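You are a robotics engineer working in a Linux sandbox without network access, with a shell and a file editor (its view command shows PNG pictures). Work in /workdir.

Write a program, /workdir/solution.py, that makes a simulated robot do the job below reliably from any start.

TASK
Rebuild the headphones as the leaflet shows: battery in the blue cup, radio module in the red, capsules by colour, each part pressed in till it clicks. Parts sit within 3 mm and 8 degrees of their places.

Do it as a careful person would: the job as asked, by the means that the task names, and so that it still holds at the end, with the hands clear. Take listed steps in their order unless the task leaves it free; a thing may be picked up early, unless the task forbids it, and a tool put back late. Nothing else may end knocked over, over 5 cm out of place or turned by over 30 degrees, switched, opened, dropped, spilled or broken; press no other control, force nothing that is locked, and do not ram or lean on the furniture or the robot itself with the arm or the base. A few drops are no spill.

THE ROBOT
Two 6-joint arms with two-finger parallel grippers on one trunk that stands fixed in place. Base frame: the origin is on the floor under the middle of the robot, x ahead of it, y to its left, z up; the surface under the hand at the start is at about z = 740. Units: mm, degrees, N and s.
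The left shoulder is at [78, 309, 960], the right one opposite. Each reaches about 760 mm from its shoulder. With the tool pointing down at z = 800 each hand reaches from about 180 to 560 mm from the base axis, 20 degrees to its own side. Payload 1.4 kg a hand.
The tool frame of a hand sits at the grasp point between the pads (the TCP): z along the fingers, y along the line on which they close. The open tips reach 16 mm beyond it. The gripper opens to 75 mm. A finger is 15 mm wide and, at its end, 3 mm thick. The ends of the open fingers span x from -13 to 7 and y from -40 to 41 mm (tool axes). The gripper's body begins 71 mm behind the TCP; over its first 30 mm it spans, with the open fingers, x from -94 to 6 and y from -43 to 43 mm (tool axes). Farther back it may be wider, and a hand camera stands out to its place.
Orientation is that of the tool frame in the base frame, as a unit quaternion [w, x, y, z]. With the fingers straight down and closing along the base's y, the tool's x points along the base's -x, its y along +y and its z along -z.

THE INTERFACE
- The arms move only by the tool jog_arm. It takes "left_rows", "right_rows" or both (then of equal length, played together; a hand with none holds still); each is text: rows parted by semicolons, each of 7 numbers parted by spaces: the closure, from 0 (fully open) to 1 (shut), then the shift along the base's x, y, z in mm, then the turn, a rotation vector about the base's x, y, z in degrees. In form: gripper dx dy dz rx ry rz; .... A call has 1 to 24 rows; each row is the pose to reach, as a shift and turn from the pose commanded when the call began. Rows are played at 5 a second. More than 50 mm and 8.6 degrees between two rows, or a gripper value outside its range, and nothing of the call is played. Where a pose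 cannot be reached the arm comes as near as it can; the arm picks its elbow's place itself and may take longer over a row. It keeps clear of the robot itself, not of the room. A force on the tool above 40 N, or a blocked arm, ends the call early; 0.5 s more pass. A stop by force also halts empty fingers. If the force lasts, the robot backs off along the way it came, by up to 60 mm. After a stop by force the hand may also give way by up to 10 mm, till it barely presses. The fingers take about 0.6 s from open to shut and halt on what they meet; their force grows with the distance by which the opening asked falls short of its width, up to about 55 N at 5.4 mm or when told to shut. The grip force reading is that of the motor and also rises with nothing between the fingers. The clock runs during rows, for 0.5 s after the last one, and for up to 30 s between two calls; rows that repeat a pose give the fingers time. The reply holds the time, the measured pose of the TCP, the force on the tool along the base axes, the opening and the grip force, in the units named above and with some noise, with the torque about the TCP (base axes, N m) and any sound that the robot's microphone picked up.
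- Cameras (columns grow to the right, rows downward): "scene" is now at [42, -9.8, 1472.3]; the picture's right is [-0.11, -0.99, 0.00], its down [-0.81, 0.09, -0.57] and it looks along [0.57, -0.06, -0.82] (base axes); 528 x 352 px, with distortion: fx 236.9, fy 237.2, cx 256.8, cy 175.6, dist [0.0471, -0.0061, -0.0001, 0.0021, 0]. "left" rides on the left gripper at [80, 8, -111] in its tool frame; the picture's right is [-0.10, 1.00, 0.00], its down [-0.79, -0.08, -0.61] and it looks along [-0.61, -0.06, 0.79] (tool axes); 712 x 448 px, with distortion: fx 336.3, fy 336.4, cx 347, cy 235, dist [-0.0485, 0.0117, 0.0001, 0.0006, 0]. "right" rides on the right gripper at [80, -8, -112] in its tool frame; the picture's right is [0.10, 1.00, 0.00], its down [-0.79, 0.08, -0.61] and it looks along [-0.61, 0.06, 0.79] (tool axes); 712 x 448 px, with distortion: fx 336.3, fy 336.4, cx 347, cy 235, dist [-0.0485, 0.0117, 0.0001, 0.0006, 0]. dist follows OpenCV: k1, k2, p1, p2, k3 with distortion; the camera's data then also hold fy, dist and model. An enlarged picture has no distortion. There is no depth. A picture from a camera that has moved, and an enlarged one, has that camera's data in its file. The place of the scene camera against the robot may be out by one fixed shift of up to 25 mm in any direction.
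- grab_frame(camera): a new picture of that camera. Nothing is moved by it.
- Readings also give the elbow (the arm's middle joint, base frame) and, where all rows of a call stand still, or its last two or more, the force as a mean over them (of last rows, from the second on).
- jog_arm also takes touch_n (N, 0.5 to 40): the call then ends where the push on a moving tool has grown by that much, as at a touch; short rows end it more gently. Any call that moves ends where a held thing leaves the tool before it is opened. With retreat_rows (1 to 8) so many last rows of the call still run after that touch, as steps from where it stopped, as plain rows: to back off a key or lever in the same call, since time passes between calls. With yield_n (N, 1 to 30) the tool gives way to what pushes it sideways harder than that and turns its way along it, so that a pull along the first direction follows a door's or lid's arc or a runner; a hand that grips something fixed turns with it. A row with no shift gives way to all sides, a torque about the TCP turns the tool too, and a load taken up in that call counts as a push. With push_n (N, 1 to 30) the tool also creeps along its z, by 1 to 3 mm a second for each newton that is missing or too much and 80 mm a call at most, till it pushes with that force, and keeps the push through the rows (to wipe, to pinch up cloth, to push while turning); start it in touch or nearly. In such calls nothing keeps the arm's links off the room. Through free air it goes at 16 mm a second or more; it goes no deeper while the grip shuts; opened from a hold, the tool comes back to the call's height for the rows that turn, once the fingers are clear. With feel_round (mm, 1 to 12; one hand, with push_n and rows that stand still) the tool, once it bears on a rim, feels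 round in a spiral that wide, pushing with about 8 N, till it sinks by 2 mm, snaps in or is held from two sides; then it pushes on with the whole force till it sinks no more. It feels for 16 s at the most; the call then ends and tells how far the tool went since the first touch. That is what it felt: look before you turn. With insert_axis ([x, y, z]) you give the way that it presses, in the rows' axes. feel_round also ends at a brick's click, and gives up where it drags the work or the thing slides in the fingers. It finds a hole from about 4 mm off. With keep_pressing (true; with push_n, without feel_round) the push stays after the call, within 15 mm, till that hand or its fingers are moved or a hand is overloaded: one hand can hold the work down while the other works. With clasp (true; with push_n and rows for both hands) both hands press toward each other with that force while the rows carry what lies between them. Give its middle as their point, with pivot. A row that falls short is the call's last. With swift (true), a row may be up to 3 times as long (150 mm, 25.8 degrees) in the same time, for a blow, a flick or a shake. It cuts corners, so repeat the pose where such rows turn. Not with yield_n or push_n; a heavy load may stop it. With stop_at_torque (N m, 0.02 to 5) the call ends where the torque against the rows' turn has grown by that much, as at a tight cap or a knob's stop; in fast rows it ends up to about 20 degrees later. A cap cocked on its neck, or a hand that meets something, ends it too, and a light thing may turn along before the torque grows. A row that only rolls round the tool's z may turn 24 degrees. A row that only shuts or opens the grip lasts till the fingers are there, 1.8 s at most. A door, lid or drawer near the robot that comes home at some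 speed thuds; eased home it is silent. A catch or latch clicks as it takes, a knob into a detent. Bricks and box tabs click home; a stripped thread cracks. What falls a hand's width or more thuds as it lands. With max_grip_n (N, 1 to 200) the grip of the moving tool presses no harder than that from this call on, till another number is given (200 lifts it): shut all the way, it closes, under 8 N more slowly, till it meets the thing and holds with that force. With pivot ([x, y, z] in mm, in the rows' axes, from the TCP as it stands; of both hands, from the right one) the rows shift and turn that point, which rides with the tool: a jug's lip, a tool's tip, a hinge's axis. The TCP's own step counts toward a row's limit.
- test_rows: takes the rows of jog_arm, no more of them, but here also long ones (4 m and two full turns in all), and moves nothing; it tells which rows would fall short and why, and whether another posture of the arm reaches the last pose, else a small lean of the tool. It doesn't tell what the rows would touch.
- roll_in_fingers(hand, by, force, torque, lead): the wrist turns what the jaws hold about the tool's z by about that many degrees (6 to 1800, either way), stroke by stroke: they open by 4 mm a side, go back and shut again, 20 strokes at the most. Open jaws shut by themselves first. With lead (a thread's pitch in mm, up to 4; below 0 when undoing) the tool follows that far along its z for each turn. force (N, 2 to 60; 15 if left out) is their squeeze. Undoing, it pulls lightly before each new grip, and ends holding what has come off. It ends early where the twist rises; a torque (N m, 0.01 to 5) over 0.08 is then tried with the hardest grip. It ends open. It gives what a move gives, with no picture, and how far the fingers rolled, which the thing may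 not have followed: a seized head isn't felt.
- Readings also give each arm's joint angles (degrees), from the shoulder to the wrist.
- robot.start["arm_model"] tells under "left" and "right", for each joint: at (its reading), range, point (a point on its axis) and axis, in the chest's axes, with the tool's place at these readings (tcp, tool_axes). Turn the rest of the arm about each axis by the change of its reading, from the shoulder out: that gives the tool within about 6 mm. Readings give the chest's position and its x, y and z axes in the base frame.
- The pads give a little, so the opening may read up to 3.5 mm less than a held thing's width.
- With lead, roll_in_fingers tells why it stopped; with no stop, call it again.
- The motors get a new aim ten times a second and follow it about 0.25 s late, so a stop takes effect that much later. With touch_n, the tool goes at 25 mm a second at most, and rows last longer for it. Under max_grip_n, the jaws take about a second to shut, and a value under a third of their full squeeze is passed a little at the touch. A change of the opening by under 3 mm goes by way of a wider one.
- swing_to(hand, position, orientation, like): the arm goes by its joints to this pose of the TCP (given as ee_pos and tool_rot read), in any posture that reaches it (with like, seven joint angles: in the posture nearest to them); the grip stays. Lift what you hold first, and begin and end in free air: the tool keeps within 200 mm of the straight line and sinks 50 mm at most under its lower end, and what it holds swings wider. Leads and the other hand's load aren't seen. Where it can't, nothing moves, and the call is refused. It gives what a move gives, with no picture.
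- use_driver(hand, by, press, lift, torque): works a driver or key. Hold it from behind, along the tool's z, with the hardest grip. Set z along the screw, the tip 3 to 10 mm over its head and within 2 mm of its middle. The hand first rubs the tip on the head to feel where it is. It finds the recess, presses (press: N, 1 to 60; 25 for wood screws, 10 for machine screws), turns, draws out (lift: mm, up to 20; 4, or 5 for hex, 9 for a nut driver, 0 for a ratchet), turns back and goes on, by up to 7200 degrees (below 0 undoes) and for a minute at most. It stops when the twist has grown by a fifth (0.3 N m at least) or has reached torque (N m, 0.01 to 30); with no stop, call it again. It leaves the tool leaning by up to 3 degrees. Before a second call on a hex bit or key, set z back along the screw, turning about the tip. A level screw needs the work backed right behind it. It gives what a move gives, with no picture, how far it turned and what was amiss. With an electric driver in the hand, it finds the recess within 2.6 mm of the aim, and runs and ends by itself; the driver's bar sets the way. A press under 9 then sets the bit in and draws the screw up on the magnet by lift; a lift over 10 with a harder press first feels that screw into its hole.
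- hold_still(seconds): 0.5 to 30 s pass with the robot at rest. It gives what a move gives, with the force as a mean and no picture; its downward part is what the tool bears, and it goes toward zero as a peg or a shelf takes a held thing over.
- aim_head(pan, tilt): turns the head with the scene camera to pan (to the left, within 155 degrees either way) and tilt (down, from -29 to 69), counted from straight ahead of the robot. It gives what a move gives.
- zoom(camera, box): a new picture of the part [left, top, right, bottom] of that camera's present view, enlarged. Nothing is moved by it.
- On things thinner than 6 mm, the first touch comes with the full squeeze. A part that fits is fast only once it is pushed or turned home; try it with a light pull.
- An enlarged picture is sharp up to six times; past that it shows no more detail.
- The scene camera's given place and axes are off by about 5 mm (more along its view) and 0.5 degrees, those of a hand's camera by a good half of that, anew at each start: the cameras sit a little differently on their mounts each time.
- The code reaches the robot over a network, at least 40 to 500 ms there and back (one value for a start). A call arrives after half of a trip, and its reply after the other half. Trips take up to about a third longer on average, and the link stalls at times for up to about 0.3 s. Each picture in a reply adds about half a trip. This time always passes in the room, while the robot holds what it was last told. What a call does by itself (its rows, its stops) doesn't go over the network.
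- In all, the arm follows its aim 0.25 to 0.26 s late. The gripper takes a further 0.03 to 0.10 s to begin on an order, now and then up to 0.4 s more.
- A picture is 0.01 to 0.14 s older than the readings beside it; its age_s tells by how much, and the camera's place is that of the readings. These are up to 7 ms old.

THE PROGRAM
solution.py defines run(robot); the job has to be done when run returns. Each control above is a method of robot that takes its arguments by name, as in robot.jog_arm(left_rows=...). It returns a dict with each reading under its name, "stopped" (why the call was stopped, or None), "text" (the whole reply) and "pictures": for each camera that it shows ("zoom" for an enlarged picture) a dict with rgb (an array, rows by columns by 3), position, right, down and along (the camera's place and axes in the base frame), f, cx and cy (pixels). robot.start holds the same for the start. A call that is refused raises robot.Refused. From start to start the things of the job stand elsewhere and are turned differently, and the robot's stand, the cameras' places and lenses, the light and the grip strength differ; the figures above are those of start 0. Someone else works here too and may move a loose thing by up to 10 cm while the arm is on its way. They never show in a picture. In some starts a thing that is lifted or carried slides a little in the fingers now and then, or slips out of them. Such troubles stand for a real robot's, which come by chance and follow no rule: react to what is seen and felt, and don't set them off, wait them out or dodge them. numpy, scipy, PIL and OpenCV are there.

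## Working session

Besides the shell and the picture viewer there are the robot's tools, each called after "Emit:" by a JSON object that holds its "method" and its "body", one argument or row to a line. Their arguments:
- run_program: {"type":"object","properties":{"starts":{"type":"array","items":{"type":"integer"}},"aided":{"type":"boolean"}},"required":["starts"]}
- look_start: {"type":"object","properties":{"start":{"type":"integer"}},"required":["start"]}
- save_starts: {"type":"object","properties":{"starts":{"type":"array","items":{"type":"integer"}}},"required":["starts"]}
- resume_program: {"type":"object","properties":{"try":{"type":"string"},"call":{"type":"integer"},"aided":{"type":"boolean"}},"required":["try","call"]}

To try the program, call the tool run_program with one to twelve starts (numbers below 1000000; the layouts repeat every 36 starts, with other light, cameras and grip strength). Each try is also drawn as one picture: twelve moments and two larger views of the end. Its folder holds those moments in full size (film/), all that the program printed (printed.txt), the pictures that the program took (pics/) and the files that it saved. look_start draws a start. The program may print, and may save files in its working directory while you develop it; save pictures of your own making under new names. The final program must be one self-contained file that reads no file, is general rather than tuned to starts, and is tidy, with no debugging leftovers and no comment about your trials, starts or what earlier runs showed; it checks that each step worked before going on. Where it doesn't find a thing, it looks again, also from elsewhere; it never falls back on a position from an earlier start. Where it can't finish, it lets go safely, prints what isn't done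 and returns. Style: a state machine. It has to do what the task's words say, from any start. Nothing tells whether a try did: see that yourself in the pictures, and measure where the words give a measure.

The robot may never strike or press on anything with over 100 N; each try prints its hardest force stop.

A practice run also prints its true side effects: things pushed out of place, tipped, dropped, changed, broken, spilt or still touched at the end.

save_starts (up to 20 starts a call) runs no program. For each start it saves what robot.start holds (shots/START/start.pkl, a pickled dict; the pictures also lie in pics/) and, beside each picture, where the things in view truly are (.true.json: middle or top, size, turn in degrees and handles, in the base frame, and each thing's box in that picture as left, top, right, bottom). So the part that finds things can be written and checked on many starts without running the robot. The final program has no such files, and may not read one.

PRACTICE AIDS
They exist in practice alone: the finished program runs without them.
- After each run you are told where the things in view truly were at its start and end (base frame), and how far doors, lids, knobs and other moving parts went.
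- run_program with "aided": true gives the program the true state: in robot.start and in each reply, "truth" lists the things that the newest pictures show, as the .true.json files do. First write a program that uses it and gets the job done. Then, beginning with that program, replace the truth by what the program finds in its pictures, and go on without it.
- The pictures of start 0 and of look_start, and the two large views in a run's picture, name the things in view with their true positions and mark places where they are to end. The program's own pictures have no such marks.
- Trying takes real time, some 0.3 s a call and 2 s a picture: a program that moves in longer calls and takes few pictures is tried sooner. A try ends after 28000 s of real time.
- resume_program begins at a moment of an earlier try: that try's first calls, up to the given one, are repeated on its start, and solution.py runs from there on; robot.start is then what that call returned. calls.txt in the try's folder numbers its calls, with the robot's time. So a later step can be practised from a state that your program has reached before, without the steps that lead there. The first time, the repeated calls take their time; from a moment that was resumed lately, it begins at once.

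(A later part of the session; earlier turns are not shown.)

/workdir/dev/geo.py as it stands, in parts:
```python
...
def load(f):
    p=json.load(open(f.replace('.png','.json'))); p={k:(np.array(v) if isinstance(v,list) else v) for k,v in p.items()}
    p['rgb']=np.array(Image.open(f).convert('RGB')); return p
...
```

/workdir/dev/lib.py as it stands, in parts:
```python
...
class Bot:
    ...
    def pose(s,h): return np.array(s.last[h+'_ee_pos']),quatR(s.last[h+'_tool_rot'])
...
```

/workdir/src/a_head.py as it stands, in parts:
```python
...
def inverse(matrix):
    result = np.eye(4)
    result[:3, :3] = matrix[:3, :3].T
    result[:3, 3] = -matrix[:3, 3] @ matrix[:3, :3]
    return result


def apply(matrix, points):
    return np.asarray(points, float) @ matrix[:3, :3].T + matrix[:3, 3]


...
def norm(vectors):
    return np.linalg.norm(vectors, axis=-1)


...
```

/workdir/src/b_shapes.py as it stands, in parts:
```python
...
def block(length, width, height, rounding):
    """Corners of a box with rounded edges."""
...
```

```bash
cd /workdir; cat src/c_vision.py
```

```text
# ---------------------------------------------------------------------------- pictures

COLOURS = {
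    "red": lambda r, g, b: np.minimum(r - g, r + b - 2 * g),
    "blue": lambda r, g, b: b - g,
    "yellow": lambda r, g, b: np.minimum(r, g) - b - np.maximum(r - g, 0) / 2,
    "green": lambda r, g, b: g - np.maximum(r, b),
    "brown": lambda r, g, b: r - b,
}
CONTRAST = 0.2


class View:
    """One picture, as maps that tell how much of each colour its pixels have."""

    def __init__(self, picture, balance):
        self.rgb = picture["rgb"].astype(np.float32) * np.float32(balance)
        self.size = np.array(self.rgb.shape[1::-1])
        self.focal = np.array([picture["f"], picture.get("fy", picture["f"])])
        self.centre = np.array([picture["cx"], picture["cy"]])
        self.dist = np.array(picture.get("dist", np.zeros(5)), float)
        self.maps = {}

    def project(self, points):
        xy = points[..., :2] / np.maximum(points[..., 2:], 1.0)
        k1, k2, p1, p2, k3 = self.dist
        square = np.minimum((xy ** 2).sum(-1, keepdims=True), 3.0)
        skew = 2 * (xy @ (p2, p1))[..., None]
        radial = 1 + square * (k1 + square * (k2 + square * k3))
        return (xy * (radial + skew) + square * (p2, p1)) * self.focal + self.centre

    def contains(self, pixels, margin=4):
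        return ((pixels >= margin) & (pixels <= self.size - 1 - margin)).all(-1)

    def map(self, colour):
        """'light', 'dark', one of COLOURS, or 'not' and one of these."""
        if colour not in self.maps:
            r, g, b = cv2.split(cv2.GaussianBlur(self.rgb, (0, 0), 0.7))
            total = r + g + b + 30
            if colour == "dark" or colour.startswith("not "):
                self.maps[colour] = -self.map("light" if colour == "dark" else colour[4:])
            elif colour == "light":
                self.maps[colour] = np.sqrt(total) / 10
            else:
                self.maps[colour] = np.clip(3 * COLOURS[colour](r, g, b) / total, 0, 0.9)
        return self.maps[colour]

    def sample(self, colours, pixels):
        """For each row of pixels, the values in the map of that row's colour."""
        values = np.zeros(pixels.shape[:-1], np.float32)
        for colour in set(colours):
            rows = colours == colour
            values[rows] = cv2.remap(self.map(colour), pixels[rows].astype(np.float32), None,
                                     cv2.INTER_LINEAR, borderMode=cv2.BORDER_REPLICATE)
        return values


@dataclass
class Fit:
    """A thing's pose in the camera, what the picture says of it, and the share of edges found."""
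    pose: np.ndarray
    information: np.ndarray
    pull: np.ndarray
    share: float
    count: int


class Shot:
    """The pictures that one camera took from one place, from the widest to the most enlarged."""

    def __init__(self, camera, views, covers=()):
        self.camera = camera
        self.views = views
        self.covers = list(covers)

    def covered(self, points):
        """Which points (in the camera's frame) lie behind one of the convex covers."""
        result = np.zeros(len(points), bool)
        xy = points[:, :2] / np.maximum(points[:, 2:], 1.0)
        for corners in self.covers:
            hull = cv2.convexHull((corners[:, :2] / np.maximum(corners[:, 2:], 1.0)).astype(np.float32))[:, 0]
            sides = unit(np.roll(hull, -1, 0) - hull)
            depth = ((xy[:, None] - hull) * np.column_stack([-sides[:, 1], sides[:, 0]])).sum(-1)
            result |= depth.min(1) > -0.012
        return result

    def edges(self, shape, placed):
        """Yields, for each view, the edge points that it shows best.

        With them come their pixels, outward normals, colours, and pixels per mm.
        """
        points, tangents, outward, colours = shape.seen_from(inverse(placed)[:3, 3])
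        seen = apply(placed, points)
        left = (seen[:, 2] > 30) & ~self.covered(seen)
        for view in reversed(self.views):
            pixels = view.project(seen)
            own = left & view.contains(pixels)
            left &= ~own
            if own.any():
                along, out = (view.project(apply(placed, points[own] + 0.1 * step[own])) - pixels[own]
                              for step in (tangents, outward))
                normals = unit(along[:, ::-1] * (1, -1))
                normals *= np.sign((normals * out).sum(1))[:, None]
                yield view, points[own], pixels[own], normals, colours[own], view.focal[0] / seen[own, 2]

    def slide(self, shape, placed, reach):
        """The best score of the shape, moved by up to reach in its own plane, and its pose there."""
        steps = np.arange(-reach, reach + 0.1, 1.5)
        shifts = np.stack(np.meshgrid(steps, steps, [0.0]), -1).reshape(-1, 3)
        score, count = np.zeros(len(shifts)), 0
        for view, points, pixels, normals, colours, scale in self.edges(shape, placed):
            per_mm = np.stack([view.project(apply(placed, points + axis)) - pixels for axis in np.eye(3)], 1)
            moved = pixels[:, None] + shifts @ per_mm
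            side = (normals * np.maximum(1.6 * scale, 1.2)[:, None])[:, None]
            contrast = view.sample(colours, moved - side) - view.sample(colours, moved + side)
            score += np.tanh(contrast / CONTRAST).sum(0)
            count += len(points)
        best = np.argmax(score - 0.002 * count * norm(shifts))
        return score[best] / (count + 20), placed @ pose(shifts[best])

    def measure(self, shape, placed, reach):
        """Looks for each edge within reach: its offset, the offset's gradient, noise and strength."""
        found = []
        for view, points, pixels, normals, colours, scale in self.edges(shape, placed):
            span = max(reach * np.median(scale), 2.0)
            steps = np.arange(-span - 1.5, span + 1.6, 0.5)
            profile = view.sample(colours, pixels[:, None] + steps[:, None] * normals[:, None])
            drop, steps = profile[:, :-6] - profile[:, 6:], steps[3:-3]
            peak = np.argmax(np.tanh(drop / (2 * CONTRAST)) * np.exp(-0.5 * (steps / span) ** 2), 1)
            rows = np.arange(len(peak))
            for _ in range(4):
                peak = np.clip(peak, 1, len(steps) - 2)
                peak += np.argmax([drop[rows, peak + k] for k in (-1, 0, 1)], 0) - 1
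            inside = (peak > 0) & (peak < len(steps) - 1)
            peak = np.clip(peak, 1, len(steps) - 2)
            before, top, after = (drop[rows, peak + k] for k in (-1, 0, 1))
            offset = steps[peak] + np.clip(0.25 * (before - after) / np.minimum(before - 2 * top + after, -1e-6), -0.5, 0.5)
            gradient = np.column_stack([
                ((view.project(apply(placed @ small, points)) - pixels) * normals).sum(1) / 0.01 for small in SMALL_STEPS])
            noise = np.hypot(0.1, 0.25 / scale)
            found.append((offset / scale, gradient / scale[:, None], noise, top * inside / CONTRAST))
        return [np.concatenate(column) for column in zip(*found)]

    def fit(self, shape, start, prior, spread):
        """Draws the shape onto its edges. spread is the covariance of the prior pose, in its own axes."""
        placed, belief = start, np.linalg.inv(spread)
        for reach in (2.5, 2.0, 1.5, 1.0, 0.7, 0.6):
            measured = self.measure(shape, placed, reach)
            if not measured:
                return Fit(prior, np.zeros((6, 6)), np.zeros(6), 0.0, 0)
            offset, gradient, noise, strength = measured
            trust = np.clip(2 * strength - 0.3, 0, 1) / (4 * noise ** 2)
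            off_prior, step = twist(inverse(prior) @ placed), np.zeros(6)
            for _ in range(4):
                rest = offset - gradient @ step
                weight = trust / (1 + (rest / np.hypot(noise, 0.3 * reach)) ** 2) ** 2
                information = gradient.T @ (gradient * weight[:, None])
                step = np.linalg.solve(information + belief, gradient.T @ (weight * offset) - belief @ off_prior)
            placed = placed @ pose(step[:3], step[3:])
        rest = offset - gradient @ step
        good = (abs(rest) < 0.2 + 2 * noise) & (strength > 0.25)
        return Fit(placed, information, gradient.T @ (weight * rest), good.mean(), int(good.sum()))

    def spots(self, mark, middle, reach):
        """Places on the table within reach of middle where a ring-shaped mark shows, best first."""
        colour, height, inner, outer = mark
        steps = np.arange(-reach - 60, reach + 60.1, 2.0)
        grid = np.stack(np.meshgrid(middle[0] + steps, middle[1] + steps, [TABLE + height]), -1)[:, :, 0]
        seen = apply(inverse(self.camera), grid)
        plan, shown = np.zeros(grid.shape[:2], np.float32), np.zeros(grid.shape[:2], bool)
        for view in self.views:
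            pixels = view.project(seen).astype(np.float32)
            own = view.contains(pixels, 1) & (seen[..., 2] > 30)
            plan[own] = cv2.remap(view.map(colour), pixels, None, cv2.INTER_LINEAR)[own]
            shown |= own
        if not shown.any():
            return []
        plan[~shown] = np.median(plan[shown])
        radius = 2.0 * np.hypot(*np.mgrid[-30:31, -30:31])
        zones = [(radius >= inner) & (radius <= outer), (radius > outer + 3) & (radius < outer + 12)]
        if inner > 0:
            zones.append((radius < inner - 2) & (radius > inner - 11))
        means = [cv2.filter2D(plan, -1, zone.astype(np.float32) / zone.sum()) for zone in zones]
        score = means[0] - np.max(means[1:], 0)
        peaks = (score >= cv2.dilate(score, np.ones((9, 9)))) & (score > 0.03) & shown
        peaks &= norm(grid[..., :2] - middle[:2]) <= reach
        return grid[peaks][np.argsort(-score[peaks])][:, :2]


SMALL_STEPS = [pose(step[:3], step[3:]) for step in 0.01 * np.eye(6)]


def camera_pose(picture):
    """Where the readings put the camera of this picture."""
    matrix = np.eye(4)
    axes = np.column_stack([picture[name] for name in ("right", "down", "along")])
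    matrix[:3, :3] = Rotation.from_matrix(axes).as_matrix()
    matrix[:3, 3] = picture["position"]
    return matrix


def white_balance(rgb):
    """Gains that make the table, the commonest grey of a picture, a middle grey."""
    pixels = rgb[::4, ::4].reshape(-1, 3).astype(float)
    level = pixels.mean(1)
    grey = (level > 55) & (level < 215) & (np.ptp(pixels, axis=1) < 0.35 * level)
    return 125 / np.median(pixels[grey] if grey.sum() > 100 else pixels + 1, axis=0)
```

```bash
cd /workdir; cat dev/lib.py; cat dev/e1.py; cat solution.py
```

```text
import pickle, time, os, sys, numpy as np
from scipy.spatial.transform import Rotation as Ro
np.set_printoptions(precision=2,suppress=True,linewidth=180)
def quatR(q): return Ro.from_quat([q[1],q[2],q[3],q[0]]).as_matrix()
def Rquat(R):
    q=Ro.from_matrix(R).as_quat(); return [float(q[3]),float(q[0]),float(q[1]),float(q[2])]
def rv(v): return Ro.from_rotvec(np.radians(v)).as_matrix()
def vr(R): return np.degrees(Ro.from_matrix(R).as_rotvec())
DOWN=np.diag([-1.,1,-1])
def toolR(yaw,pitch=0): return rv([0,0,yaw])@rv([0,-pitch,0])@DOWN
class Bot:
    def __init__(s,robot):
        s.r=robot; s.log=[]; s.last=robot.start; s.g={'left':0,'right':0}; s.v=True
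    def call(s,name,**k):
        r=getattr(s.r,name)(**k); s.log.append((name,k,r,s.last if 'clock' not in r else None))
        if 'clock' in r: s.last=r
        return r
    def pose(s,h): return np.array(s.last[h+'_ee_pos']),quatR(s.last[h+'_tool_rot'])
    def show(s,h,tag=''):
        r=s.last; p,R=s.pose(h)
        extra=[l for l in r['text'].split('\n') if not l.startswith(('left','right','clock','chest','head'))]
        print(len(s.log),tag,r['clock'],p,vr(R@DOWN.T),'F',r[h+'_wrist_force'],'T',r[h+'_ft_torque'],'o',r[h+'_opening'],r[h+'_grip_force'],r[h+'_joint angles'],r['stopped'] or '',extra or '')
    def rows(s,h,rows,**k):
        t=';'.join(' '.join('%.3f'%x for x in r) for r in rows); s.g[h]=rows[-1][0]
        r=s.call('jog_arm',**{h+'_rows':t},**k)
        if s.v: s.show(h,str(np.array(rows[-1])))
        return r
    def rel(s,h,d=(0,0,0),w=(0,0,0),g=None,n=None,hold=0,step=30,**k):
        d=np.array(d,float); w=np.array(w,float); g=s.g[h] if g is None else g
        n=n or int(max(1,np.ceil(np.linalg.norm(d)/step),np.ceil(np.linalg.norm(w)/8)))
        return s.rows(h,[[g,*(d*min(1,(i+1)/n)),*(w*min(1,(i+1)/n))] for i in range(n+hold)],**k)
    def goto(s,h,p,R,**k):
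        p0,R0=s.pose(h); return s.rel(h,np.array(p)-p0,vr(R@R0.T),**k)
    def pic(s,cam,box=None):
        r=s.call('zoom',camera=cam,box=[float(b) for b in box]) if box is not None else s.call('grab_frame',camera=cam)
        pass
        return list(r['pictures'].values())[0]
    def save(s): pickle.dump(s.log,open('log.pkl','wb'))
import cv2
def K(p): return np.array([[p['f'],0,p['cx']],[0,p.get('fy',p['f']),p['cy']],[0,0,1.]])
def camR(p):
    R=np.array([p['right'],p['down'],p['along']]).T; u,_,v=np.linalg.svd(R); return u@v
def proj(p,X):
    Xc=(np.atleast_2d(X)-p['position'])@camR(p)
    return cv2.projectPoints(Xc.astype(float),np.zeros(3),np.zeros(3),K(p),np.array(p.get('dist',[0]*5),float))[0][:,0]
def handcam(b,h):
    p0=b.r.start['pictures'][h]; t0=np.array(b.r.start[h+'_ee_pos']); R0=quatR(b.r.start[h+'_tool_rot'])
    t,R=b.pose(h); D=R@R0.T; p=dict(p0)
    p['position']=t+D@(p0['position']-t0)
    for k in('right','down','along'): p[k]=D@p0[k]
    return p
def zoomat(b,h,X,half):
    p=handcam(b,h) if h!='scene' else b.r.start['pictures']['scene']; u=proj(p,X)[0]; H,W=p['rgb'].shape[:2]
    s=half*p['f']/((np.array(X)-p['position'])@p['along']); w=s*W/H
    u=[np.clip(u[0],w,W-w),np.clip(u[1],s,H-s)]
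    return b.pic(h,[round(u[0]-w),round(u[1]-s),round(u[0]+w),round(u[1]+s)])
def truth(b,name,i=0):
    return [t for t in b.r.start['truth'] if name in t['name']][i]
SH={'left':np.array([60.,300,960]),'right':np.array([60.,-300,960])}
def ik(h,p,R):
    W=p-166.3*R[:,2]-44*R[:,0]-SH[h]; az=np.arctan2(W[1],W[0]); er=np.array([np.cos(az),np.sin(az),0]); et=np.array([-er[1],er[0],0])
    z=R[:,2]; side=np.arcsin(z@et); psi=np.arctan2(z@er,-z[2])
    r=W@er-20-74*np.sin(psi); hh=W[2]+74*np.cos(psi); D=np.hypot(r,hh)
    if D>516: return None
    q2=np.degrees(np.arctan2(r,hh)-np.arccos((264**2+D*D-252.2**2)/(2*264*D))); q4=np.degrees(np.arccos((D*D-264**2-252.2**2)/(2*264*252.2)))+13.77
    fw=np.cos(psi)*er+np.array([0,0,np.sin(psi)])
    j6=np.degrees(np.arctan2(-R[:,1]@fw,-R[:,0]@fw))
    return np.array([np.degrees(az),q2,q4,180-np.degrees(psi)-q2-q4,np.degrees(side),j6,D])
def feas(h,p,R):
    q=ik(h,p,R); return q is not None and q[6]<505 and q[2]<150 and q[3]<84 and abs(q[5])<110
def cyl(h,p,R):
    d=p-SH[h]; az=np.degrees(np.arctan2(d[1],d[0])); y,pi,ro=Ro.from_matrix(R@DOWN).as_euler('ZYX',degrees=True)
    return np.array([az,np.hypot(d[0],d[1]),p[2],(y-az+180)%360-180,pi,ro])
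def uncyl(h,c):
    a=np.radians(c[0]); return np.array([SH[h][0]+c[1]*np.cos(a),SH[h][1]+c[1]*np.sin(a),c[2]]),Ro.from_euler('ZYX',[c[0]+c[3],c[4],c[5]],degrees=True).as_matrix()@DOWN
def travel(b,h,p,R,step=30,hold=1):
    if not hasattr(b,'aim'): b.aim={}
    p0,R0=b.aim.get(h) or b.pose(h); c0,c1=cyl(h,p0,R0),cyl(h,np.array(p,float),R); d=c1-c0
    n=int(max(1,np.ceil(np.linalg.norm(p-p0)*1.2/step),np.ceil((abs(d[0]+d[3])+abs(d[4])+abs(d[5]))/7.5)))
    path=[uncyl(h,c0+d*min(1,(i+1)/n)) for i in range(n+hold)]
    while path:
        part,path=path[:20],path[20:]
        b.rows(h,[[b.g[h],*(a-p0),*vr(A@R0.T)] for a,A in part]); p0,R0=part[-1]
    b.aim[h]=(p0,R0)
import sys,pickle,glob; sys.path.insert(0,'/workdir/dev')
exec(''.join(open(f).read() for f in sorted(glob.glob('/workdir/src/[abc]_*.py'))))
import lib
from PIL import Image
FR=cup_shape('blue').moved(-63,0,0)+cup_shape('red').moved(63,0,0)
def fingers(w):
    out=[]
    for s in(1,-1):
        lv=[[(x,s*(w/2+t),z) for x in xs for t in(0,th)] for z,xs,th in((16,(-7,7),3),(-15,(-30,8),8),(-71,(-75,8),36))]
        out+=[np.array(lv[0]+lv[1],float),np.array(lv[1]+lv[2],float)]
    out.append(np.array([(x,y,z) for x in(-94,-5) for y in(-60,60) for z in(-68,-80)],float))
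    return out
def toolpose(r,h):
    T=np.eye(4); T[:3,:3]=lib.quatR(r[h+'_tool_rot']); T[:3,3]=r[h+'_ee_pos']; return T
def overlay(shot,shape,T,im=None,col=(0,255,0),vi=-1):
    v=shot.views[vi]
    if im is None: im=np.clip(v.rgb,0,255).astype(np.uint8).copy()
    for view,P,px,n,c,s in Shot(shot.camera,[v],shot.covers).edges(shape,T):
        for u in px: cv2.circle(im,tuple(np.round(u).astype(int)),1,col,-1)
    return im
if __name__=='__main__':
  import time
  for st in(0,5,7):
    log=pickle.load(open(f'/workdir/runs/010_start{st}/log.pkl','rb')); aims,start=pickle.load(open(f'/workdir/runs/010_start{st}/aims.pkl','rb'))
    F=[t for t in start['truth'] if 'frame' in t['name']][0]; W=flat(*F['centre'][:2],F['yaw'])@pose((0,-56,0))
    out=[]; ims=[]; t0=time.time()
    for n,h,p,R in aims:
        pic=log[n-1][2]['pictures'][h]; rd=log[n-2][2]; mount=inverse(toolpose(start,h))@camera_pose(start['pictures'][h])
        cam=camera_pose(pic); shot=Shot(cam,[View(pic,white_balance(pic['rgb']))],[apply(inverse(mount),c) for c in fingers(75)])
        c=[]
        for col in('blue','red'):
            for xy in shot.spots((col,4,0,30),apply(W,(CUP_X[col],0,0)),50)[:1]:
                for yaw in np.arange(-8,9,2)+F['yaw']:
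                    for dz in(-8,0,8,16):
                        T=inverse(cam)@flat(*xy,yaw)@pose((-CUP_X[col],0,0)); T[:3,3]*=1-dz/(cam[2,3]-740)
                        c.append(shot.slide(FR,T,6))
        c.sort(key=lambda a:-a[0]); sp=np.diag(np.array([30,30,20,4,4,5.])**2)
        fs=[]
        for s,T in c[:4]:
            f=shot.fit(FR,T,inverse(cam)@W,sp); f=shot.fit(FR,shot.slide(FR,f.pose,3)[1],inverse(cam)@W,sp); fs.append(f)
        if not fs: continue
        f=max(fs,key=lambda f:f.count)
        out.append(dict(h=h,cam=cam,mount=mount,true=W@inverse(f.pose),info=f.information,share=f.share,count=f.count,q=rd[h+'_joint angles'],aim=(p,R),read=toolpose(rd,h),F=rd[h+'_wrist_force'],W=W))
        if len(out)%22==1: ims.append(overlay(shot,FR,f.pose))
    print(st,time.time()-t0,np.round([o['share'] for o in out],2))
    pickle.dump(out,open(f'/workdir/dev/e1_{st}.pkl','wb'))
  Image.fromarray(np.vstack([np.hstack(ims[i:i+2]) for i in(0,2,4)])).save('/workdir/a.png')
import sys; sys.path.insert(0,'/workdir/dev')
from lib import *
def run(robot):
    b=Bot(robot); b.v=False; rs=np.random.default_rng(1)
    F=truth(b,'frame'); c=np.array(F['centre'])+rv([0,0,F['yaw']])@[0,-56,0]; aims=[]
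    def park(h):
        s=1 if h=='left' else -1
        p,R=b.aim[h] if h in getattr(b,'aim',{}) else b.pose(h)
        travel(b,h,np.array([250,520*s,940.]),toolR(45*s))
    park('left'); park('right')
    b.call('aim_head',pan=0,tilt=57); b.pic('scene'); b.pic('scene',[130,100,400,280]); b.pic('scene',[130,110,280,210]); 
    for h in('right','left'):
        k=0
        while k<16:
            R=toolR(rs.uniform(-130,130),rs.uniform(-5,28)); p=c+[rs.uniform(-130,60),rs.uniform(-130,130),rs.uniform(60,150)]
            if not feas(h,p,R) or p[2]+111*-R[2,2]+80*R[2,0]<860: continue
            cam=p+R@[80,0,-111]; al=R@[-.61,0,.79]; d=(c-cam)/np.linalg.norm(c-cam)
            if d@al<0.85 or d@(R@[-.79,0,-.61])>-0.1: continue
            k+=1; travel(b,h,p,R,hold=2); b.pic(h); aims.append((len(b.log),h,p,R))
            for j in range(3):
                p=p+(rs.normal(size=3)*3 if j<2 else [0,0,-12]); travel(b,h,p,R,step=4,hold=1); b.pic(h); aims.append((len(b.log),h,p,R))
        park(h)
    b.save(); pickle.dump((aims,robot.start),open('aims.pkl','wb'))
```

View /workdir/a.png

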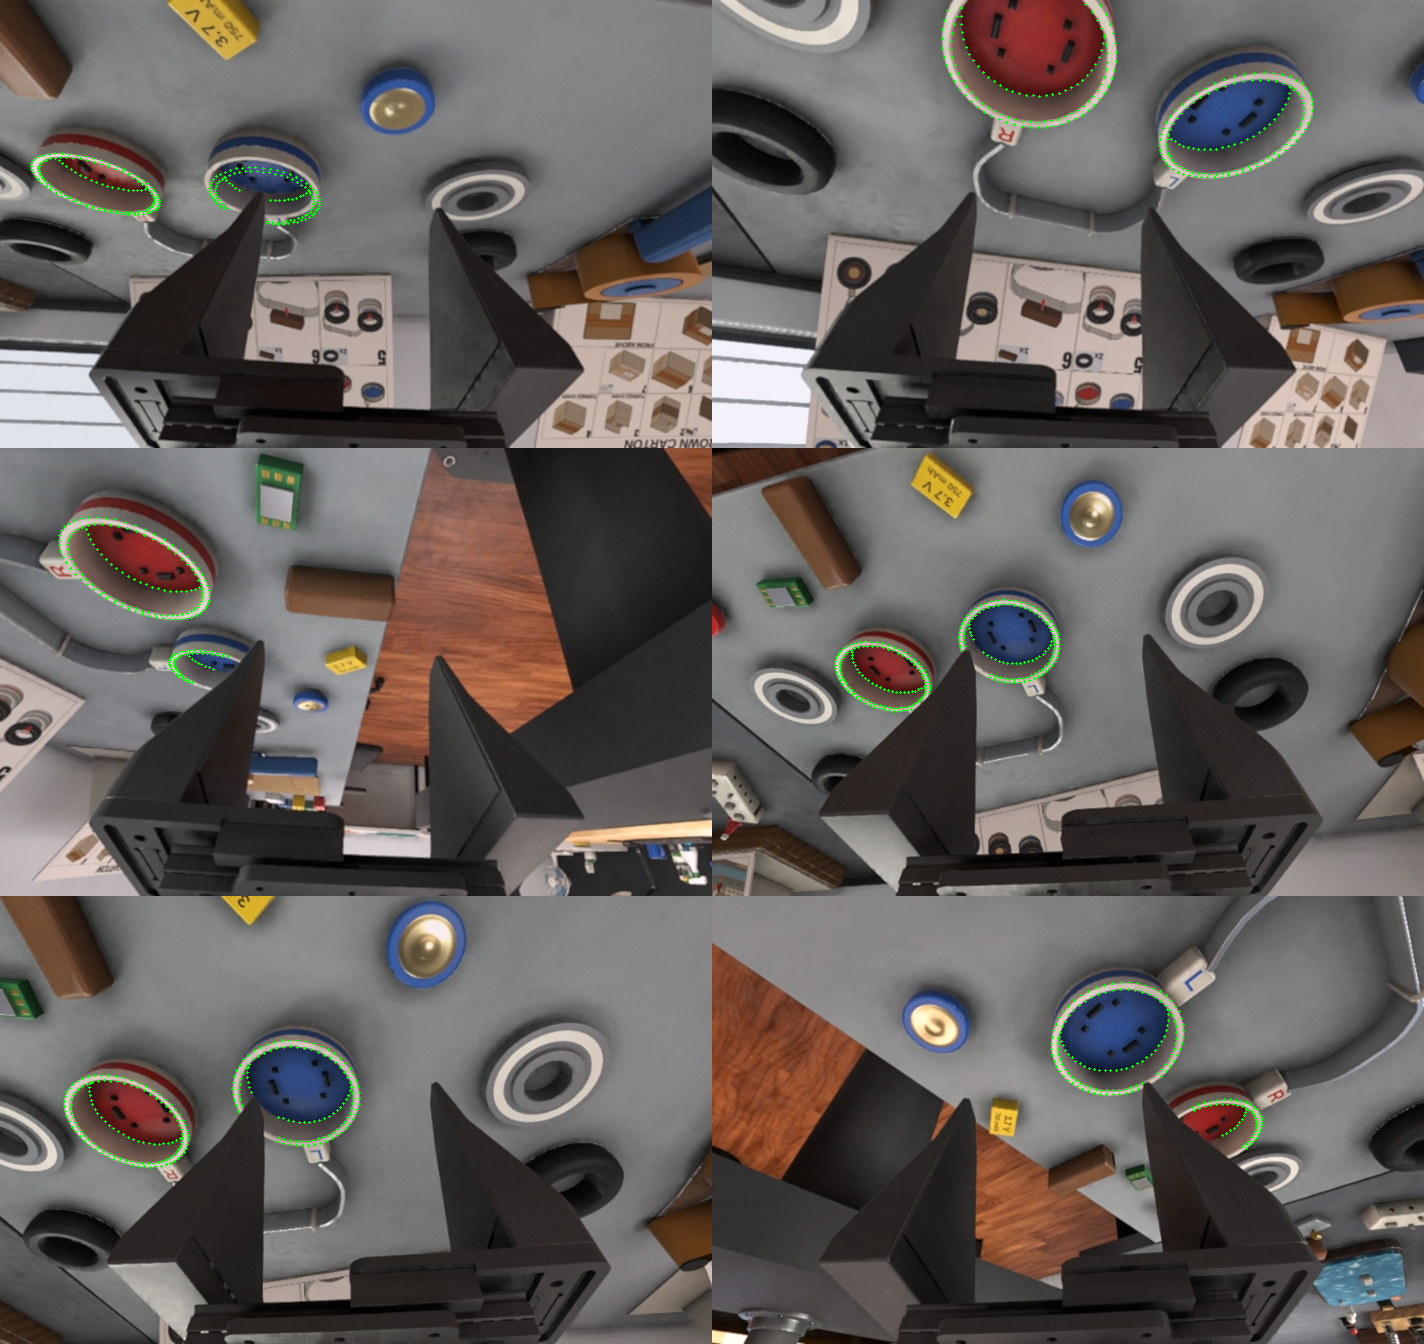

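```bash
cd /workdir; cat > dev/e2.py <<'E'
import sys; sys.path.insert(0,'/workdir/dev')
from e1 import *
np.set_printoptions(precision=2,suppress=True,linewidth=200)
st=int(sys.argv[1])
out=pickle.load(open(f'/workdir/dev/e1_{st}.pkl','rb'))
for i,o in enumerate(out[:64]):
    A=np.eye(4); A[:3,3],A[:3,:3]=o['aim']
    tt=o['true']@inverse(o['mount'])
    print(i,'%.2f'%o['share'],'true-read',gap(o['read'],tt),'read-aim',gap(A,o['read']),np.array(o['q'])[[0,1,3,4,5,6]].round(0))
start=pickle.load(open(f'/workdir/runs/010_start{st}/aims.pkl','rb'))[1]
print(start['arm_model']['right'])
E
python3 dev/e2.py 5
```

```text
0 0.83 true-read [ 12.77 -17.73  -9.3   -4.38   1.41   0.44] read-aim [-0.51  0.68  1.14  0.13  0.35  0.37] [ 63.  51.  63.  52. 112.  56.]
1 0.87 true-read [ 12.08 -17.29  -9.5   -4.44   1.58   0.5 ] read-aim [-0.95  1.59 -0.41  0.04  0.35  0.23] [ 62.  51.  63.  52. 112.  56.]
2 0.87 true-read [ 11.71 -17.18  -8.83  -4.31   1.59   0.55] read-aim [-1.24  1.6   0.91  0.15  0.24  0.26] [ 62.  51.  62.  52. 112.  56.]
3 0.82 true-read [ 11.71 -17.59  -8.95  -4.26   1.37   0.51] read-aim [-1.14  1.4   3.31  0.04  0.35  0.23] [ 62.  52.  64.  51. 112.  56.]
4 0.92 true-read [  4.51 -11.75  -4.08  -2.13   2.48   0.44] read-aim [ 1.28  0.69  0.79  0.13 -0.78 -0.04] [34. 54. 54. 66. 93. 24.]
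5 0.95 true-read [  4.29 -11.66  -3.82  -2.21   2.7    0.45] read-aim [ 0.76  0.97  2.13  0.01 -0.68 -0.04] [34. 54. 55. 66. 93. 24.]
6 0.91 true-read [  4.33 -11.86  -3.37  -2.04   2.55   0.47] read-aim [-0.77 -0.35 -1.54 -0.38 -0.14 -0.06] [34. 54. 55. 66. 93. 24.]
7 0.96 true-read [  4.36 -11.84  -4.02  -2.14   2.67   0.48] read-aim [-0.17  0.05  2.16 -0.25 -0.35 -0.05] [34. 54. 57. 64. 93. 24.]
8 0.84 true-read [ 4.26 -6.11 -5.46 -2.08  2.91  0.55] read-aim [ 0.12  0.77 -2.24 -0.24  0.03 -0.2 ] [ 36.  34. 100.  33.  70. -55.]
9 0.83 true-read [ 3.27 -5.18 -4.54 -2.64  2.8   0.39] read-aim [-0.3   0.22 -1.32 -0.32  0.11 -0.18] [ 36.  34. 101.  33.  70. -56.]
10 0.85 true-read [ 3.57 -5.2  -5.06 -2.25  2.84  0.54] read-aim [-0.8   0.12 -2.22 -0.42  0.2  -0.24] [ 36.  34. 101.  33.  70. -56.]
11 0.83 true-read [ 3.75 -5.31 -4.92 -2.41  2.77  0.34] read-aim [ 0.7   0.82  2.98 -0.07 -0.32 -0.11] [ 36.  34. 102.  31.  70. -56.]
12 0.85 true-read [  8.76 -17.8   -5.8   -3.79   1.68   0.39] read-aim [ 0.73 -0.67  0.98  0.11  0.08  0.13] [ 57.  38.  72.  67. 104.  76.]
13 0.86 true-read [  9.28 -18.01  -5.72  -3.93   1.8    0.4 ] read-aim [ 0.87  0.36  0.02 -0.1   0.23  0.1 ] [ 57.  38.  73.  67. 104.  77.]
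14 0.87 true-read [  8.8  -17.51  -6.24  -4.11   1.86   0.22] read-aim [-0.25  0.87  3.31  0.2  -0.05  0.15] [ 57.  38.  73.  66. 104.  77.]
15 0.84 true-read [  8.42 -18.45  -5.31  -3.82   1.92   0.43] read-aim [-0.35  1.07  3.31  0.2  -0.05  0.15] [ 57.  38.  75.  63. 104.  77.]
16 0.78 true-read [  5.44 -17.1   -4.22  -3.31   2.29   0.29] read-aim [-3.35  0.8  -1.42 -0.18  0.45  0.46] [ 50.  36.  95.  52. 108.  97.]
17 0.81 true-read [  5.31 -17.79  -4.12  -3.5    2.32   0.37] read-aim [-1.47 -0.67  1.63  0.06  0.32  0.14] [ 50.  37.  94.  51. 107.  97.]
18 0.82 true-read [  5.96 -17.56  -4.28  -3.62   2.65  -0.18] read-aim [0.15 1.43 2.8  0.33 0.08 0.2 ] [ 50.  37.  95.  50. 107.  97.]
19 0.52 true-read [  1.8  -19.03  -9.58  -3.01  -0.26   0.36] read-aim [ 0.15  0.43  3.1   0.28 -0.02  0.2 ] [ 50.  38.  96.  48. 107.  97.]
20 0.98 true-read [  6.07 -11.5   -7.51  -2.64   2.67   0.69] read-aim [-1.85 -0.28 -2.66 -0.48 -0.08 -0.13] [39. 37. 86. 36. 97. 15.]
21 0.94 true-read [  5.72 -11.19  -7.7   -2.69   2.66   0.68] read-aim [-1.59 -0.07  1.9  -0.15 -0.49 -0.19] [38. 37. 85. 36. 96. 14.]
22 0.95 true-read [  5.92 -11.33  -7.26  -2.59   2.71   0.57] read-aim [-1.86 -0.15  1.61 -0.33 -0.3  -0.1 ] [38. 38. 85. 36. 96. 14.]
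23 0.94 true-read [  6.06 -11.44  -7.38  -2.61   2.81   0.64] read-aim [ 0.34  1.15  3.71 -0.13 -0.6  -0.2 ] [37. 39. 86. 33. 96. 14.]
24 0.96 true-read [  8.12 -13.7   -8.25  -3.01   2.57   0.48] read-aim [-0.25  0.33  3.86 -0.01 -0.2   0.36] [43. 41. 86. 29. 97. 15.]
25 0.96 true-read [  8.73 -14.34  -8.11  -3.18   2.73   0.35] read-aim [-0.57 -0.54  1.52 -0.06  0.05  0.34] [43. 41. 86. 29. 98. 16.]
26 0.95 true-read [  8.86 -14.32  -8.12  -3.11   2.68   0.26] read-aim [-1.21 -1.27  1.68 -0.11  0.15  0.46] [43. 41. 86. 29. 98. 16.]
27 0.90 true-read [  9.11 -14.18  -8.01  -3.23   3.15   0.36] read-aim [ 0.69  0.73  4.08  0.1  -0.17  0.38] [43. 42. 86. 27. 98. 16.]
28 0.94 true-read [  6.46 -11.08  -6.94  -2.5    2.42   0.65] read-aim [-0.01  1.59 -2.5  -0.31 -0.06  0.07] [40. 33. 92. 37. 92.  7.]
29 0.95 true-read [  6.16 -10.78  -6.62  -2.54   2.37   0.6 ] read-aim [-0.81  0.1  -2.62 -0.34  0.04  0.08] [40. 33. 91. 38. 92.  7.]
30 0.94 true-read [  6.17 -10.79  -6.73  -2.5    2.52   0.62] read-aim [-0.84  1.18 -2.04 -0.41 -0.1   0.06] [40. 33. 91. 38. 92.  6.]
31 0.93 true-read [  6.02 -10.94  -6.32  -2.56   2.3    0.58] read-aim [ 1.26  1.38  3.36 -0.1  -0.36  0.08] [39. 33. 92. 36. 92.  6.]
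32 0.92 true-read [ 4.89 -7.68 -5.74 -2.21  3.18  0.27] read-aim [ 0.72  0.7   1.86  0.44 -0.47 -0.34] [ 43.  55.  57.  67.  86. -79.]
33 0.92 true-read [ 4.61 -7.47 -5.37 -2.29  3.07  0.21] read-aim [-0.76 -0.08  1.96  0.3  -0.27 -0.17] [ 43.  55.  57.  67.  86. -80.]
34 0.91 true-read [ 3.22 -5.78 -5.95 -2.19  3.09  0.48] read-aim [-0.17  1.98  2.48  0.55 -0.54 -0.09] [ 42.  58.  52.  68.  86. -80.]
35 0.92 true-read [ 2.75 -6.41 -5.71 -2.33  2.98  0.53] read-aim [-0.37  1.98  3.88  0.51 -0.38 -0.08] [ 43.  59.  53.  67.  86. -80.]
36 0.95 true-read [  2.76 -11.55  -3.91  -2.22   2.72   0.55] read-aim [-1.66  1.24 -1.93 -0.1   0.7   0.35] [32. 35. 92. 48. 95. 46.]
37 0.95 true-read [  2.71 -11.34  -3.72  -2.17   2.68   0.51] read-aim [-1.59  0.94 -1.07  0.1   0.33  0.14] [32. 35. 91. 49. 95. 46.]
38 0.96 true-read [  4.06 -13.53  -3.92  -2.12   2.74   0.27] read-aim [-0.2  -0.25 -2.73  0.02  0.57  0.13] [33. 35. 90. 50. 95. 46.]
39 0.93 true-read [  3.85 -13.35  -3.56  -2.25   2.71   0.4 ] read-aim [1.   0.75 3.57 0.42 0.06 0.05] [33. 36. 91. 48. 95. 46.]
40 0.95 true-read [  6.5  -11.79  -3.65  -1.94   2.73   0.28] read-aim [ 1.76 -0.6   1.73  0.15 -0.53 -0.57] [33. 55. 60. 60. 91.  7.]
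41 0.92 true-read [ 5.09 -9.55 -3.57 -1.88  2.76  0.52] read-aim [ 0.56  0.6   1.72 -0.   -0.45 -0.11] [33. 56. 58. 61. 91.  6.]
42 0.95 true-read [ 5.12 -9.8  -3.51 -2.    2.83  0.46] read-aim [ 0.15  0.85  1.74 -0.03 -0.34 -0.11] [33. 56. 58. 61. 91.  6.]
43 0.95 true-read [ 4.78 -9.99 -3.09 -2.07  2.94  0.55] read-aim [ 0.35  0.85  4.34  0.   -0.45 -0.22] [33. 56. 59. 60. 91.  6.]
44 0.82 true-read [ 4.58 -5.62 -6.7  -2.51  2.2   0.54] read-aim [-0.21  0.32 -1.32 -0.4  -0.11 -0.31] [ 39.  11. 126.  27.  71. -48.]
45 0.82 true-read [ 4.51 -5.4  -6.72 -2.47  2.28  0.7 ] read-aim [ 0.19  0.8  -1.71 -0.4  -0.11 -0.31] [ 39.  10. 126.  27.  71. -48.]
46 0.83 true-read [ 4.77 -5.66 -6.58 -2.38  2.25  0.58] read-aim [ 0.42  0.69  1.11 -0.31 -0.36 -0.29] [ 39.  10. 127.  26.  71. -48.]
47 0.78 true-read [ 4.75 -6.13 -5.55 -2.04  2.3   0.11] read-aim [-0.28  0.99  1.11 -0.32 -0.38 -0.21] [ 39.  12. 128.  23.  71. -48.]
48 0.87 true-read [ 9.62 -9.84 -4.88 -2.3   2.34  0.43] read-aim [ 0.72 -0.4  -0.93  0.16  0.02  0.23] [ 52.  60.  41.  82.  92. -36.]
49 0.84 true-read [  9.95 -10.23  -4.74  -2.37   2.42   0.45] read-aim [ 1.52  0.22  1.82  0.48 -0.15  0.23] [ 52.  60.  40.  83.  92. -36.]
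50 0.30 true-read [ 18.83 -31.01   9.21   0.87   5.42   1.95] read-aim [ 2.02  1.81  0.81  0.8  -0.47  0.32] [ 52.  61.  38.  83.  92. -36.]
51 0.88 true-read [  9.76 -10.59  -5.7   -2.36   2.41   0.41] read-aim [-0.38 -0.39 -0.69 -0.08  0.27  0.22] [ 52.  62.  40.  81.  92. -36.]
52 0.96 true-read [  6.4  -14.98  -5.4   -3.     2.37   0.7 ] read-aim [-2.43 -0.07 -4.28 -0.32  0.76  0.37] [45. 48. 71. 54. 98. 46.]
53 0.94 true-read [  6.87 -15.73  -5.88  -2.97   2.29   0.5 ] read-aim [-1.65  0.02 -5.03 -0.32  0.76  0.37] [45. 48. 71. 54. 98. 46.]
54 0.95 true-read [  6.27 -14.75  -5.43  -3.     2.54   0.61] read-aim [-1.47  1.   -2.66 -0.2   0.64  0.27] [45. 47. 71. 54. 98. 46.]
55 0.96 true-read [  6.6  -15.38  -5.1   -3.09   2.78   0.54] read-aim [-0.97  2.3   2.14  0.25  0.17  0.32] [45. 48. 73. 52. 98. 46.]
56 0.97 true-read [  6.7  -15.37  -4.39  -2.55   2.63   0.35] read-aim [-0.61  1.53  1.37 -0.   -0.16  0.29] [41. 55. 60. 60. 95. 44.]
57 0.98 true-read [  5.5  -14.28  -4.63  -2.76   2.54   0.57] read-aim [-0.23  2.14  1.49  0.24 -0.16  0.07] [40. 55. 59. 60. 95. 44.]
58 0.98 true-read [  6.69 -15.88  -4.59  -2.67   2.6    0.33] read-aim [ 0.16  0.73  0.96 -0.11  0.08  0.28] [41. 56. 59. 60. 95. 44.]
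59 0.96 true-read [  6.29 -15.55  -4.69  -2.78   2.75   0.33] read-aim [ 0.96  0.73  3.66  0.11 -0.16  0.29] [41. 56. 60. 58. 95. 44.]
60 0.93 true-read [  9.95 -12.89  -4.6   -2.64   2.24   0.37] read-aim [ 1.45 -0.14 -1.99 -0.29 -0.13 -0.4 ] [48. 54. 55. 69. 90.  2.]
61 0.92 true-read [  8.48 -10.98  -4.03  -2.63   2.09   0.61] read-aim [-0.93  0.6  -0.88 -0.34 -0.03 -0.14] [47. 54. 55. 69. 90.  1.]
62 0.89 true-read [  8.2  -11.39  -3.88  -2.54   2.12   0.7 ] read-aim [-0.93  0.67  0.72 -0.34 -0.03 -0.14] [46. 54. 55. 69. 90.  1.]
63 0.91 true-read [  8.35 -11.26  -3.64  -2.52   2.19   0.69] read-aim [-1.03  0.37  2.62 -0.3  -0.14 -0.14] [46. 54. 57. 67. 90.  1.]
{'at': [27.88, 10.48, 0.0, 93.28, 76.0, 89.64, 27.91], 'range': [[-148.0, 173.0], [-88.0, 118.0], [0.0, 0.0], [2.0, 175.0], [-88.0, 88.0], [2.0, 178.0], [-118.0, 118.0]], 'point': [[60.0, -300.0, -40.9], [77.7, -290.6, 0.0], [77.7, -290.6, 0.0], [120.1, -268.2, 259.6], [343.1, -150.2, 259.6], [378.3, -131.6, 185.8], [343.4, -149.8, 150.3]], 'axis': [[0.0, 0.0, 1.0], [-0.4676, 0.8839, 0.0], [0.0, 0.0, 0.0], [-0.4676, 0.8839, 0.0], [-0.4676, 0.8839, 0.0], [-0.8839, -0.4676, -0.0042], [0.0008, 0.0075, -1.0]], 'slides': [False, False, False, False, False, False, False], 'tcp': [299.5, -148.8, 19.3], 'tool_axes': [[-1.0, 0.0005, -0.0008], [0.0005, 1.0, 0.0075], [0.0008, 0.0075, -1.0]]}
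```

View /workdir/start0/pics/000_scene.png

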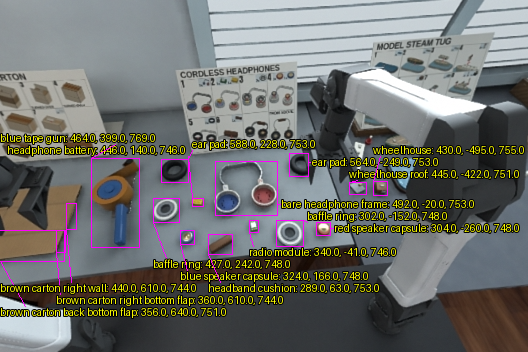

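```bash
cd /workdir; cat > dev/e3.py <<'E'
import sys; sys.path.insert(0,'/workdir/dev')
from e1 import *
np.set_printoptions(precision=2,suppress=True,linewidth=200)
def chain(model,q,chest=np.array([0,0,959.8])):
    T=np.eye(4); axes=[]; pts=[]
    for j in (0,1,3,4,5,6):
        a=np.array(model['axis'][j]); p=np.array(model['point'][j])+chest
        axes.append(T[:3,:3]@a); pts.append(apply(T,p))
        M=pose(turn=a*(q[j]-model['at'][j])); M[:3,3]=p-M[:3,:3]@p; T=T@M
    E=np.eye(4); E[:3,:3]=np.array(model['tool_axes']).T; E[:3,3]=np.array(model['tcp'])+chest
    return np.array(axes),np.array(pts),T@E
def feats(o,model):
    ax,pt,E=chain(model,o['q']); c=o['cam'][:3,3]
    J=np.vstack([np.cross(ax,c-pt).T*np.pi/180,ax.T])
    tool=o['read'][:3,3]-100*o['read'][:3,2]
    masses=[((pt[1]+pt[2])/2,1.0,1),((pt[2]+pt[3])/2,0.8,2),(pt[3],0.4,2),(pt[4],.4,3),(tool,0.8,5)]
    tau=np.array([sum(m*np.cross(p-pt[j],[0,0,-9.8e-3])@ax[j] for p,m,k in masses if k>=j) for j in range(6)])
    R=o['cam'][:3,:3]; mount=np.block([[R,0*R],[0*R,R]])
    r=c-pt[0]; S=np.array([[0,r[2],-r[1]],[-r[2],0,r[0]],[r[1],-r[0],0]])*np.pi/180
    base=np.block([[np.eye(3),S],[0*R,np.eye(3)]])
    return J,tau,mount,base,E
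if __name__=='__main__':
 for st in (0,5,7):
  out=pickle.load(open(f'/workdir/dev/e1_{st}.pkl','rb')); start=pickle.load(open(f'/workdir/runs/010_start{st}/aims.pkl','rb'))[1]
  for h in('right','left'):
    os_=[o for o in out if o['h']==h]; model=start['arm_model'][h]
    rows=[]; state=np.zeros(6); prev=None; prevq=None
    for i,o in enumerate(os_):
        J,tau,mount,base,E=feats(o,model); q=np.array(o['q'])[[0,1,3,4,5,6]]
        if prev is not None:
            d=gap(prev['cam'],o['cam']); dq=np.linalg.solve(J,d) if norm(d[:3])<20 else q-prevq
            state=np.clip(state+dq/0.15,-1,1)
        prev=o; prevq=q
        if o['share']<0.7 or i==0: continue
        # info in the object's frame -> camera pose error
        Wm=o['W']; R=Wm[:3,:3]; r=Wm[:3,3]-o['cam'][:3,3]; S=np.array([[0,r[2],-r[1]],[-r[2],0,r[0]],[r[1],-r[0],0]])*np.pi/180
        G=np.block([[R.T,R.T@S],[0*R,R.T]]); I=G.T@o['info']@G
        rows.append((i,gap(o['cam'],o['true']),I,J,tau,mount,base,state.copy(),G))
    for name in ('off+mount','+flex','+backlash','+base','+gain'):
        A=[];b=[];Ws=[]
        for i,e,I,J,tau,mount,base,s,G in rows:
            q=np.array(os_[i]['q'])[[0,1,3,4,5,6]]
            cols=[J,mount]; pr=[2]*6+[3]*3+[.5]*3
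            if name!='off+mount': cols.append((J*tau)[:,1:5]); pr+=[.3,.3,1,1]
            if name in('+backlash','+base','+gain'): cols.append(J*s); pr+=[.3]*6
            if name in('+base','+gain'): cols.append(base); pr+=[3]*3+[.3]*3
            if name in('+gain',): cols.append(J*(q-[0,45,80,45,90,0])/50); pr+=[.5]*6
            A.append(np.hstack(cols)); b.append(e); Ws.append(np.linalg.inv(np.linalg.inv(I)+np.diag([.3,.3,.3,.1,.1,.1])**2))
        P=np.diag(1/np.array(pr)**2); w=np.ones(len(A))
        for it in range(5):
            H=P+sum(k*a.T@W@a for a,W,k in zip(A,Ws,w)); x=np.linalg.solve(H,sum(k*a.T@W@e for a,W,e,k in zip(A,Ws,b,w)))
            res=np.array([e-a@x for a,e in zip(A,b)]); chi=np.array([r@W@r for r,W in zip(res,Ws)]); w=1/(1+chi/20)
        ob=np.array([r[-1]@x_ for r,x_ in zip(rows,res)])
        print(st,h,name,'chi %.1f'%np.median(chi),'rms obj',1.48*np.median(abs(ob),0))
        if name in('+backlash','+base'): print('     off',x[:6],'mount',x[6:12],'flex',x[12:16],'back',x[16:22],'base',x[22:])
E
python3 dev/e3.py
```

```text
0 right off+mount chi 44.5 rms obj [2.62 1.58 1.62 0.2  0.29 0.24]
0 right +flex chi 32.6 rms obj [2.12 0.84 0.63 0.26 0.32 0.24]
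0 right +backlash chi 16.3 rms obj [1.27 0.65 0.63 0.25 0.3  0.18]
     off [-1.09  2.71 -0.95  2.87  0.07  1.01] mount [ 1.28 -0.67  5.47  0.12  0.48  0.23] flex [-0.1  -0.25  1.23  0.54] back [-0.2  -0.05  0.03 -0.01 -0.09  0.  ] base []
0 right +base chi 4.4 rms obj [0.51 0.27 0.29 0.16 0.13 0.11]
     off [ 0.07  0.58  0.21  2.81 -0.43  2.09] mount [ 1.67 -0.86  4.91  0.23  0.16  0.11] flex [ 0.03 -0.1   0.62  1.09] back [-0.13 -0.04  0.01 -0.01 -0.05  0.02] base [11.7  -4.37 -3.98  0.   -0.91  0.  ]
0 right +gain chi 4.1 rms obj [0.45 0.29 0.27 0.18 0.14 0.13]
0 left off+mount chi 22.0 rms obj [1.68 1.14 1.62 0.13 0.22 0.18]
0 left +flex chi 17.2 rms obj [1.34 1.17 0.98 0.17 0.23 0.2 ]
0 left +backlash chi 15.1 rms obj [1.06 0.7  1.15 0.16 0.25 0.16]
     off [-0.19  3.7  -3.    2.53  2.71  0.85] mount [-1.25  3.52 -7.9   0.39 -0.05 -0.22] flex [-0.12  0.2   0.26 -0.46] back [-0.15 -0.05  0.   -0.02  0.02  0.  ] base []
0 left +base chi 3.3 rms obj [0.39 0.34 0.33 0.1  0.09 0.08]
     off [ 0.11 -0.33  0.51  2.73  1.87  1.36] mount [-0.84 -0.3  -4.54  0.52 -0.05 -0.09] flex [ 0.08 -0.04  0.55  0.89] back [-0.14 -0.02  0.   -0.02 -0.07 -0.05] base [ 9.84 -3.14 -3.25  0.26 -0.92 -0.  ]
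0 left +gain chi 2.9 rms obj [0.41 0.23 0.28 0.11 0.1  0.11]
5 right off+mount chi 56.3 rms obj [2.45 1.54 1.34 0.23 0.18 0.17]
5 right +flex chi 41.8 rms obj [2.07 0.92 0.58 0.34 0.35 0.2 ]
5 right +backlash chi 26.8 rms obj [2.23 0.69 0.6  0.34 0.32 0.13]
     off [-1.19  4.15 -3.99  3.73  0.07 -1.8 ] mount [-2.43  4.1   2.75 -0.17 -0.17  0.08] flex [-0.16  0.24  0.82 -0.73] back [-0.17 -0.03  0.04  0.01  0.06 -0.07] base []
5 right +base chi 2.7 rms obj [0.33 0.28 0.21 0.16 0.14 0.08]
     off [-0.52  0.16 -0.26  3.56 -0.52 -1.07] mount [-3.09 -1.07  4.5  -0.15 -0.15  0.08] flex [0.05 0.04 0.95 0.96] back [-0.12 -0.03 -0.   -0.02 -0.04 -0.03] base [12.05  3.1  -1.69 -0.08 -0.79 -0.01]
5 right +gain chi 2.6 rms obj [0.34 0.34 0.23 0.16 0.12 0.08]
5 left off+mount chi 43.7 rms obj [2.86 1.44 2.85 0.24 0.16 0.2 ]
5 left +flex chi 34.3 rms obj [1.74 0.88 1.7  0.18 0.18 0.18]
5 left +backlash chi 23.7 rms obj [1.36 0.7  1.54 0.21 0.21 0.13]
     off [-0.34  4.98 -4.62  4.89  2.97 -4.6 ] mount [-0.15  3.72 -0.2   0.06 -0.51  0.38] flex [-0.17  0.11  1.15 -0.58] back [-0.19 -0.06  0.02 -0.01  0.07 -0.01] base []
5 left +base chi 3.1 rms obj [0.43 0.36 0.54 0.19 0.08 0.06]
     off [ 0.9  -0.85  0.06  4.55  2.06 -3.57] mount [-0.41  1.72  1.58  0.34 -0.09  0.35] flex [ 0.08 -0.04  0.93  1.27] back [-0.13 -0.04 -0.   -0.03 -0.05 -0.02] base [18.58 -0.73 -4.27  0.57 -0.58 -0.02]
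5 left +gain chi 2.9 rms obj [0.34 0.35 0.49 0.15 0.07 0.07]
7 right off+mount chi 15.7 rms obj [0.77 1.07 1.23 0.29 0.11 0.13]
7 right +flex chi 9.8 rms obj [1.   0.65 0.46 0.27 0.13 0.13]
7 right +backlash chi 7.7 rms obj [0.53 0.5  0.53 0.24 0.16 0.12]
     off [ 0.19 -2.92  0.91 -2.17  0.54  1.53] mount [-0.75 -4.48  0.8   0.41  0.21  0.24] flex [0.15 0.25 0.25 1.43] back [-0.11 -0.02  0.01 -0.02 -0.1  -0.05] base []
7 right +base chi 2.7 rms obj [0.31 0.21 0.25 0.15 0.11 0.09]
     off [ 0.53 -1.06  0.7  -1.71 -0.02  1.86] mount [-0.63 -3.86  1.    0.48  0.02  0.19] flex [ 0.08 -0.03  0.72  0.89] back [-0.13 -0.01 -0.02 -0.02 -0.06 -0.05] base [-2.4  -5.37 -0.29 -0.32 -0.54  0.01]
7 right +gain chi 2.2 rms obj [0.25 0.21 0.24 0.15 0.07 0.1 ]
7 left off+mount chi 13.1 rms obj [1.   0.95 0.75 0.18 0.15 0.19]
7 left +flex chi 11.0 rms obj [1.12 1.02 0.76 0.19 0.1  0.19]
7 left +backlash chi 6.2 rms obj [0.52 0.39 0.66 0.2  0.11 0.18]
     off [-0.4  -0.26 -1.45  0.43  0.58  2.27] mount [ 0.91 -2.69  2.04 -0.19  0.12 -0.27] flex [0.05 0.3  0.5  0.44] back [-0.13 -0.03  0.01 -0.02 -0.02  0.03] base []
7 left +base chi 2.7 rms obj [0.28 0.37 0.27 0.17 0.11 0.09]
     off [-0.42 -0.77  0.18  0.69 -0.35  2.43] mount [ 0.96 -0.93  0.78 -0.22  0.14 -0.28] flex [0.09 0.   0.23 0.4 ] back [-0.14 -0.01 -0.01 -0.01 -0.01 -0.01] base [ 1.82  0.24 -4.45  0.58 -0.86  0.01]
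7 left +gain chi 2.7 rms obj [0.26 0.39 0.25 0.17 0.1  0.07]
```

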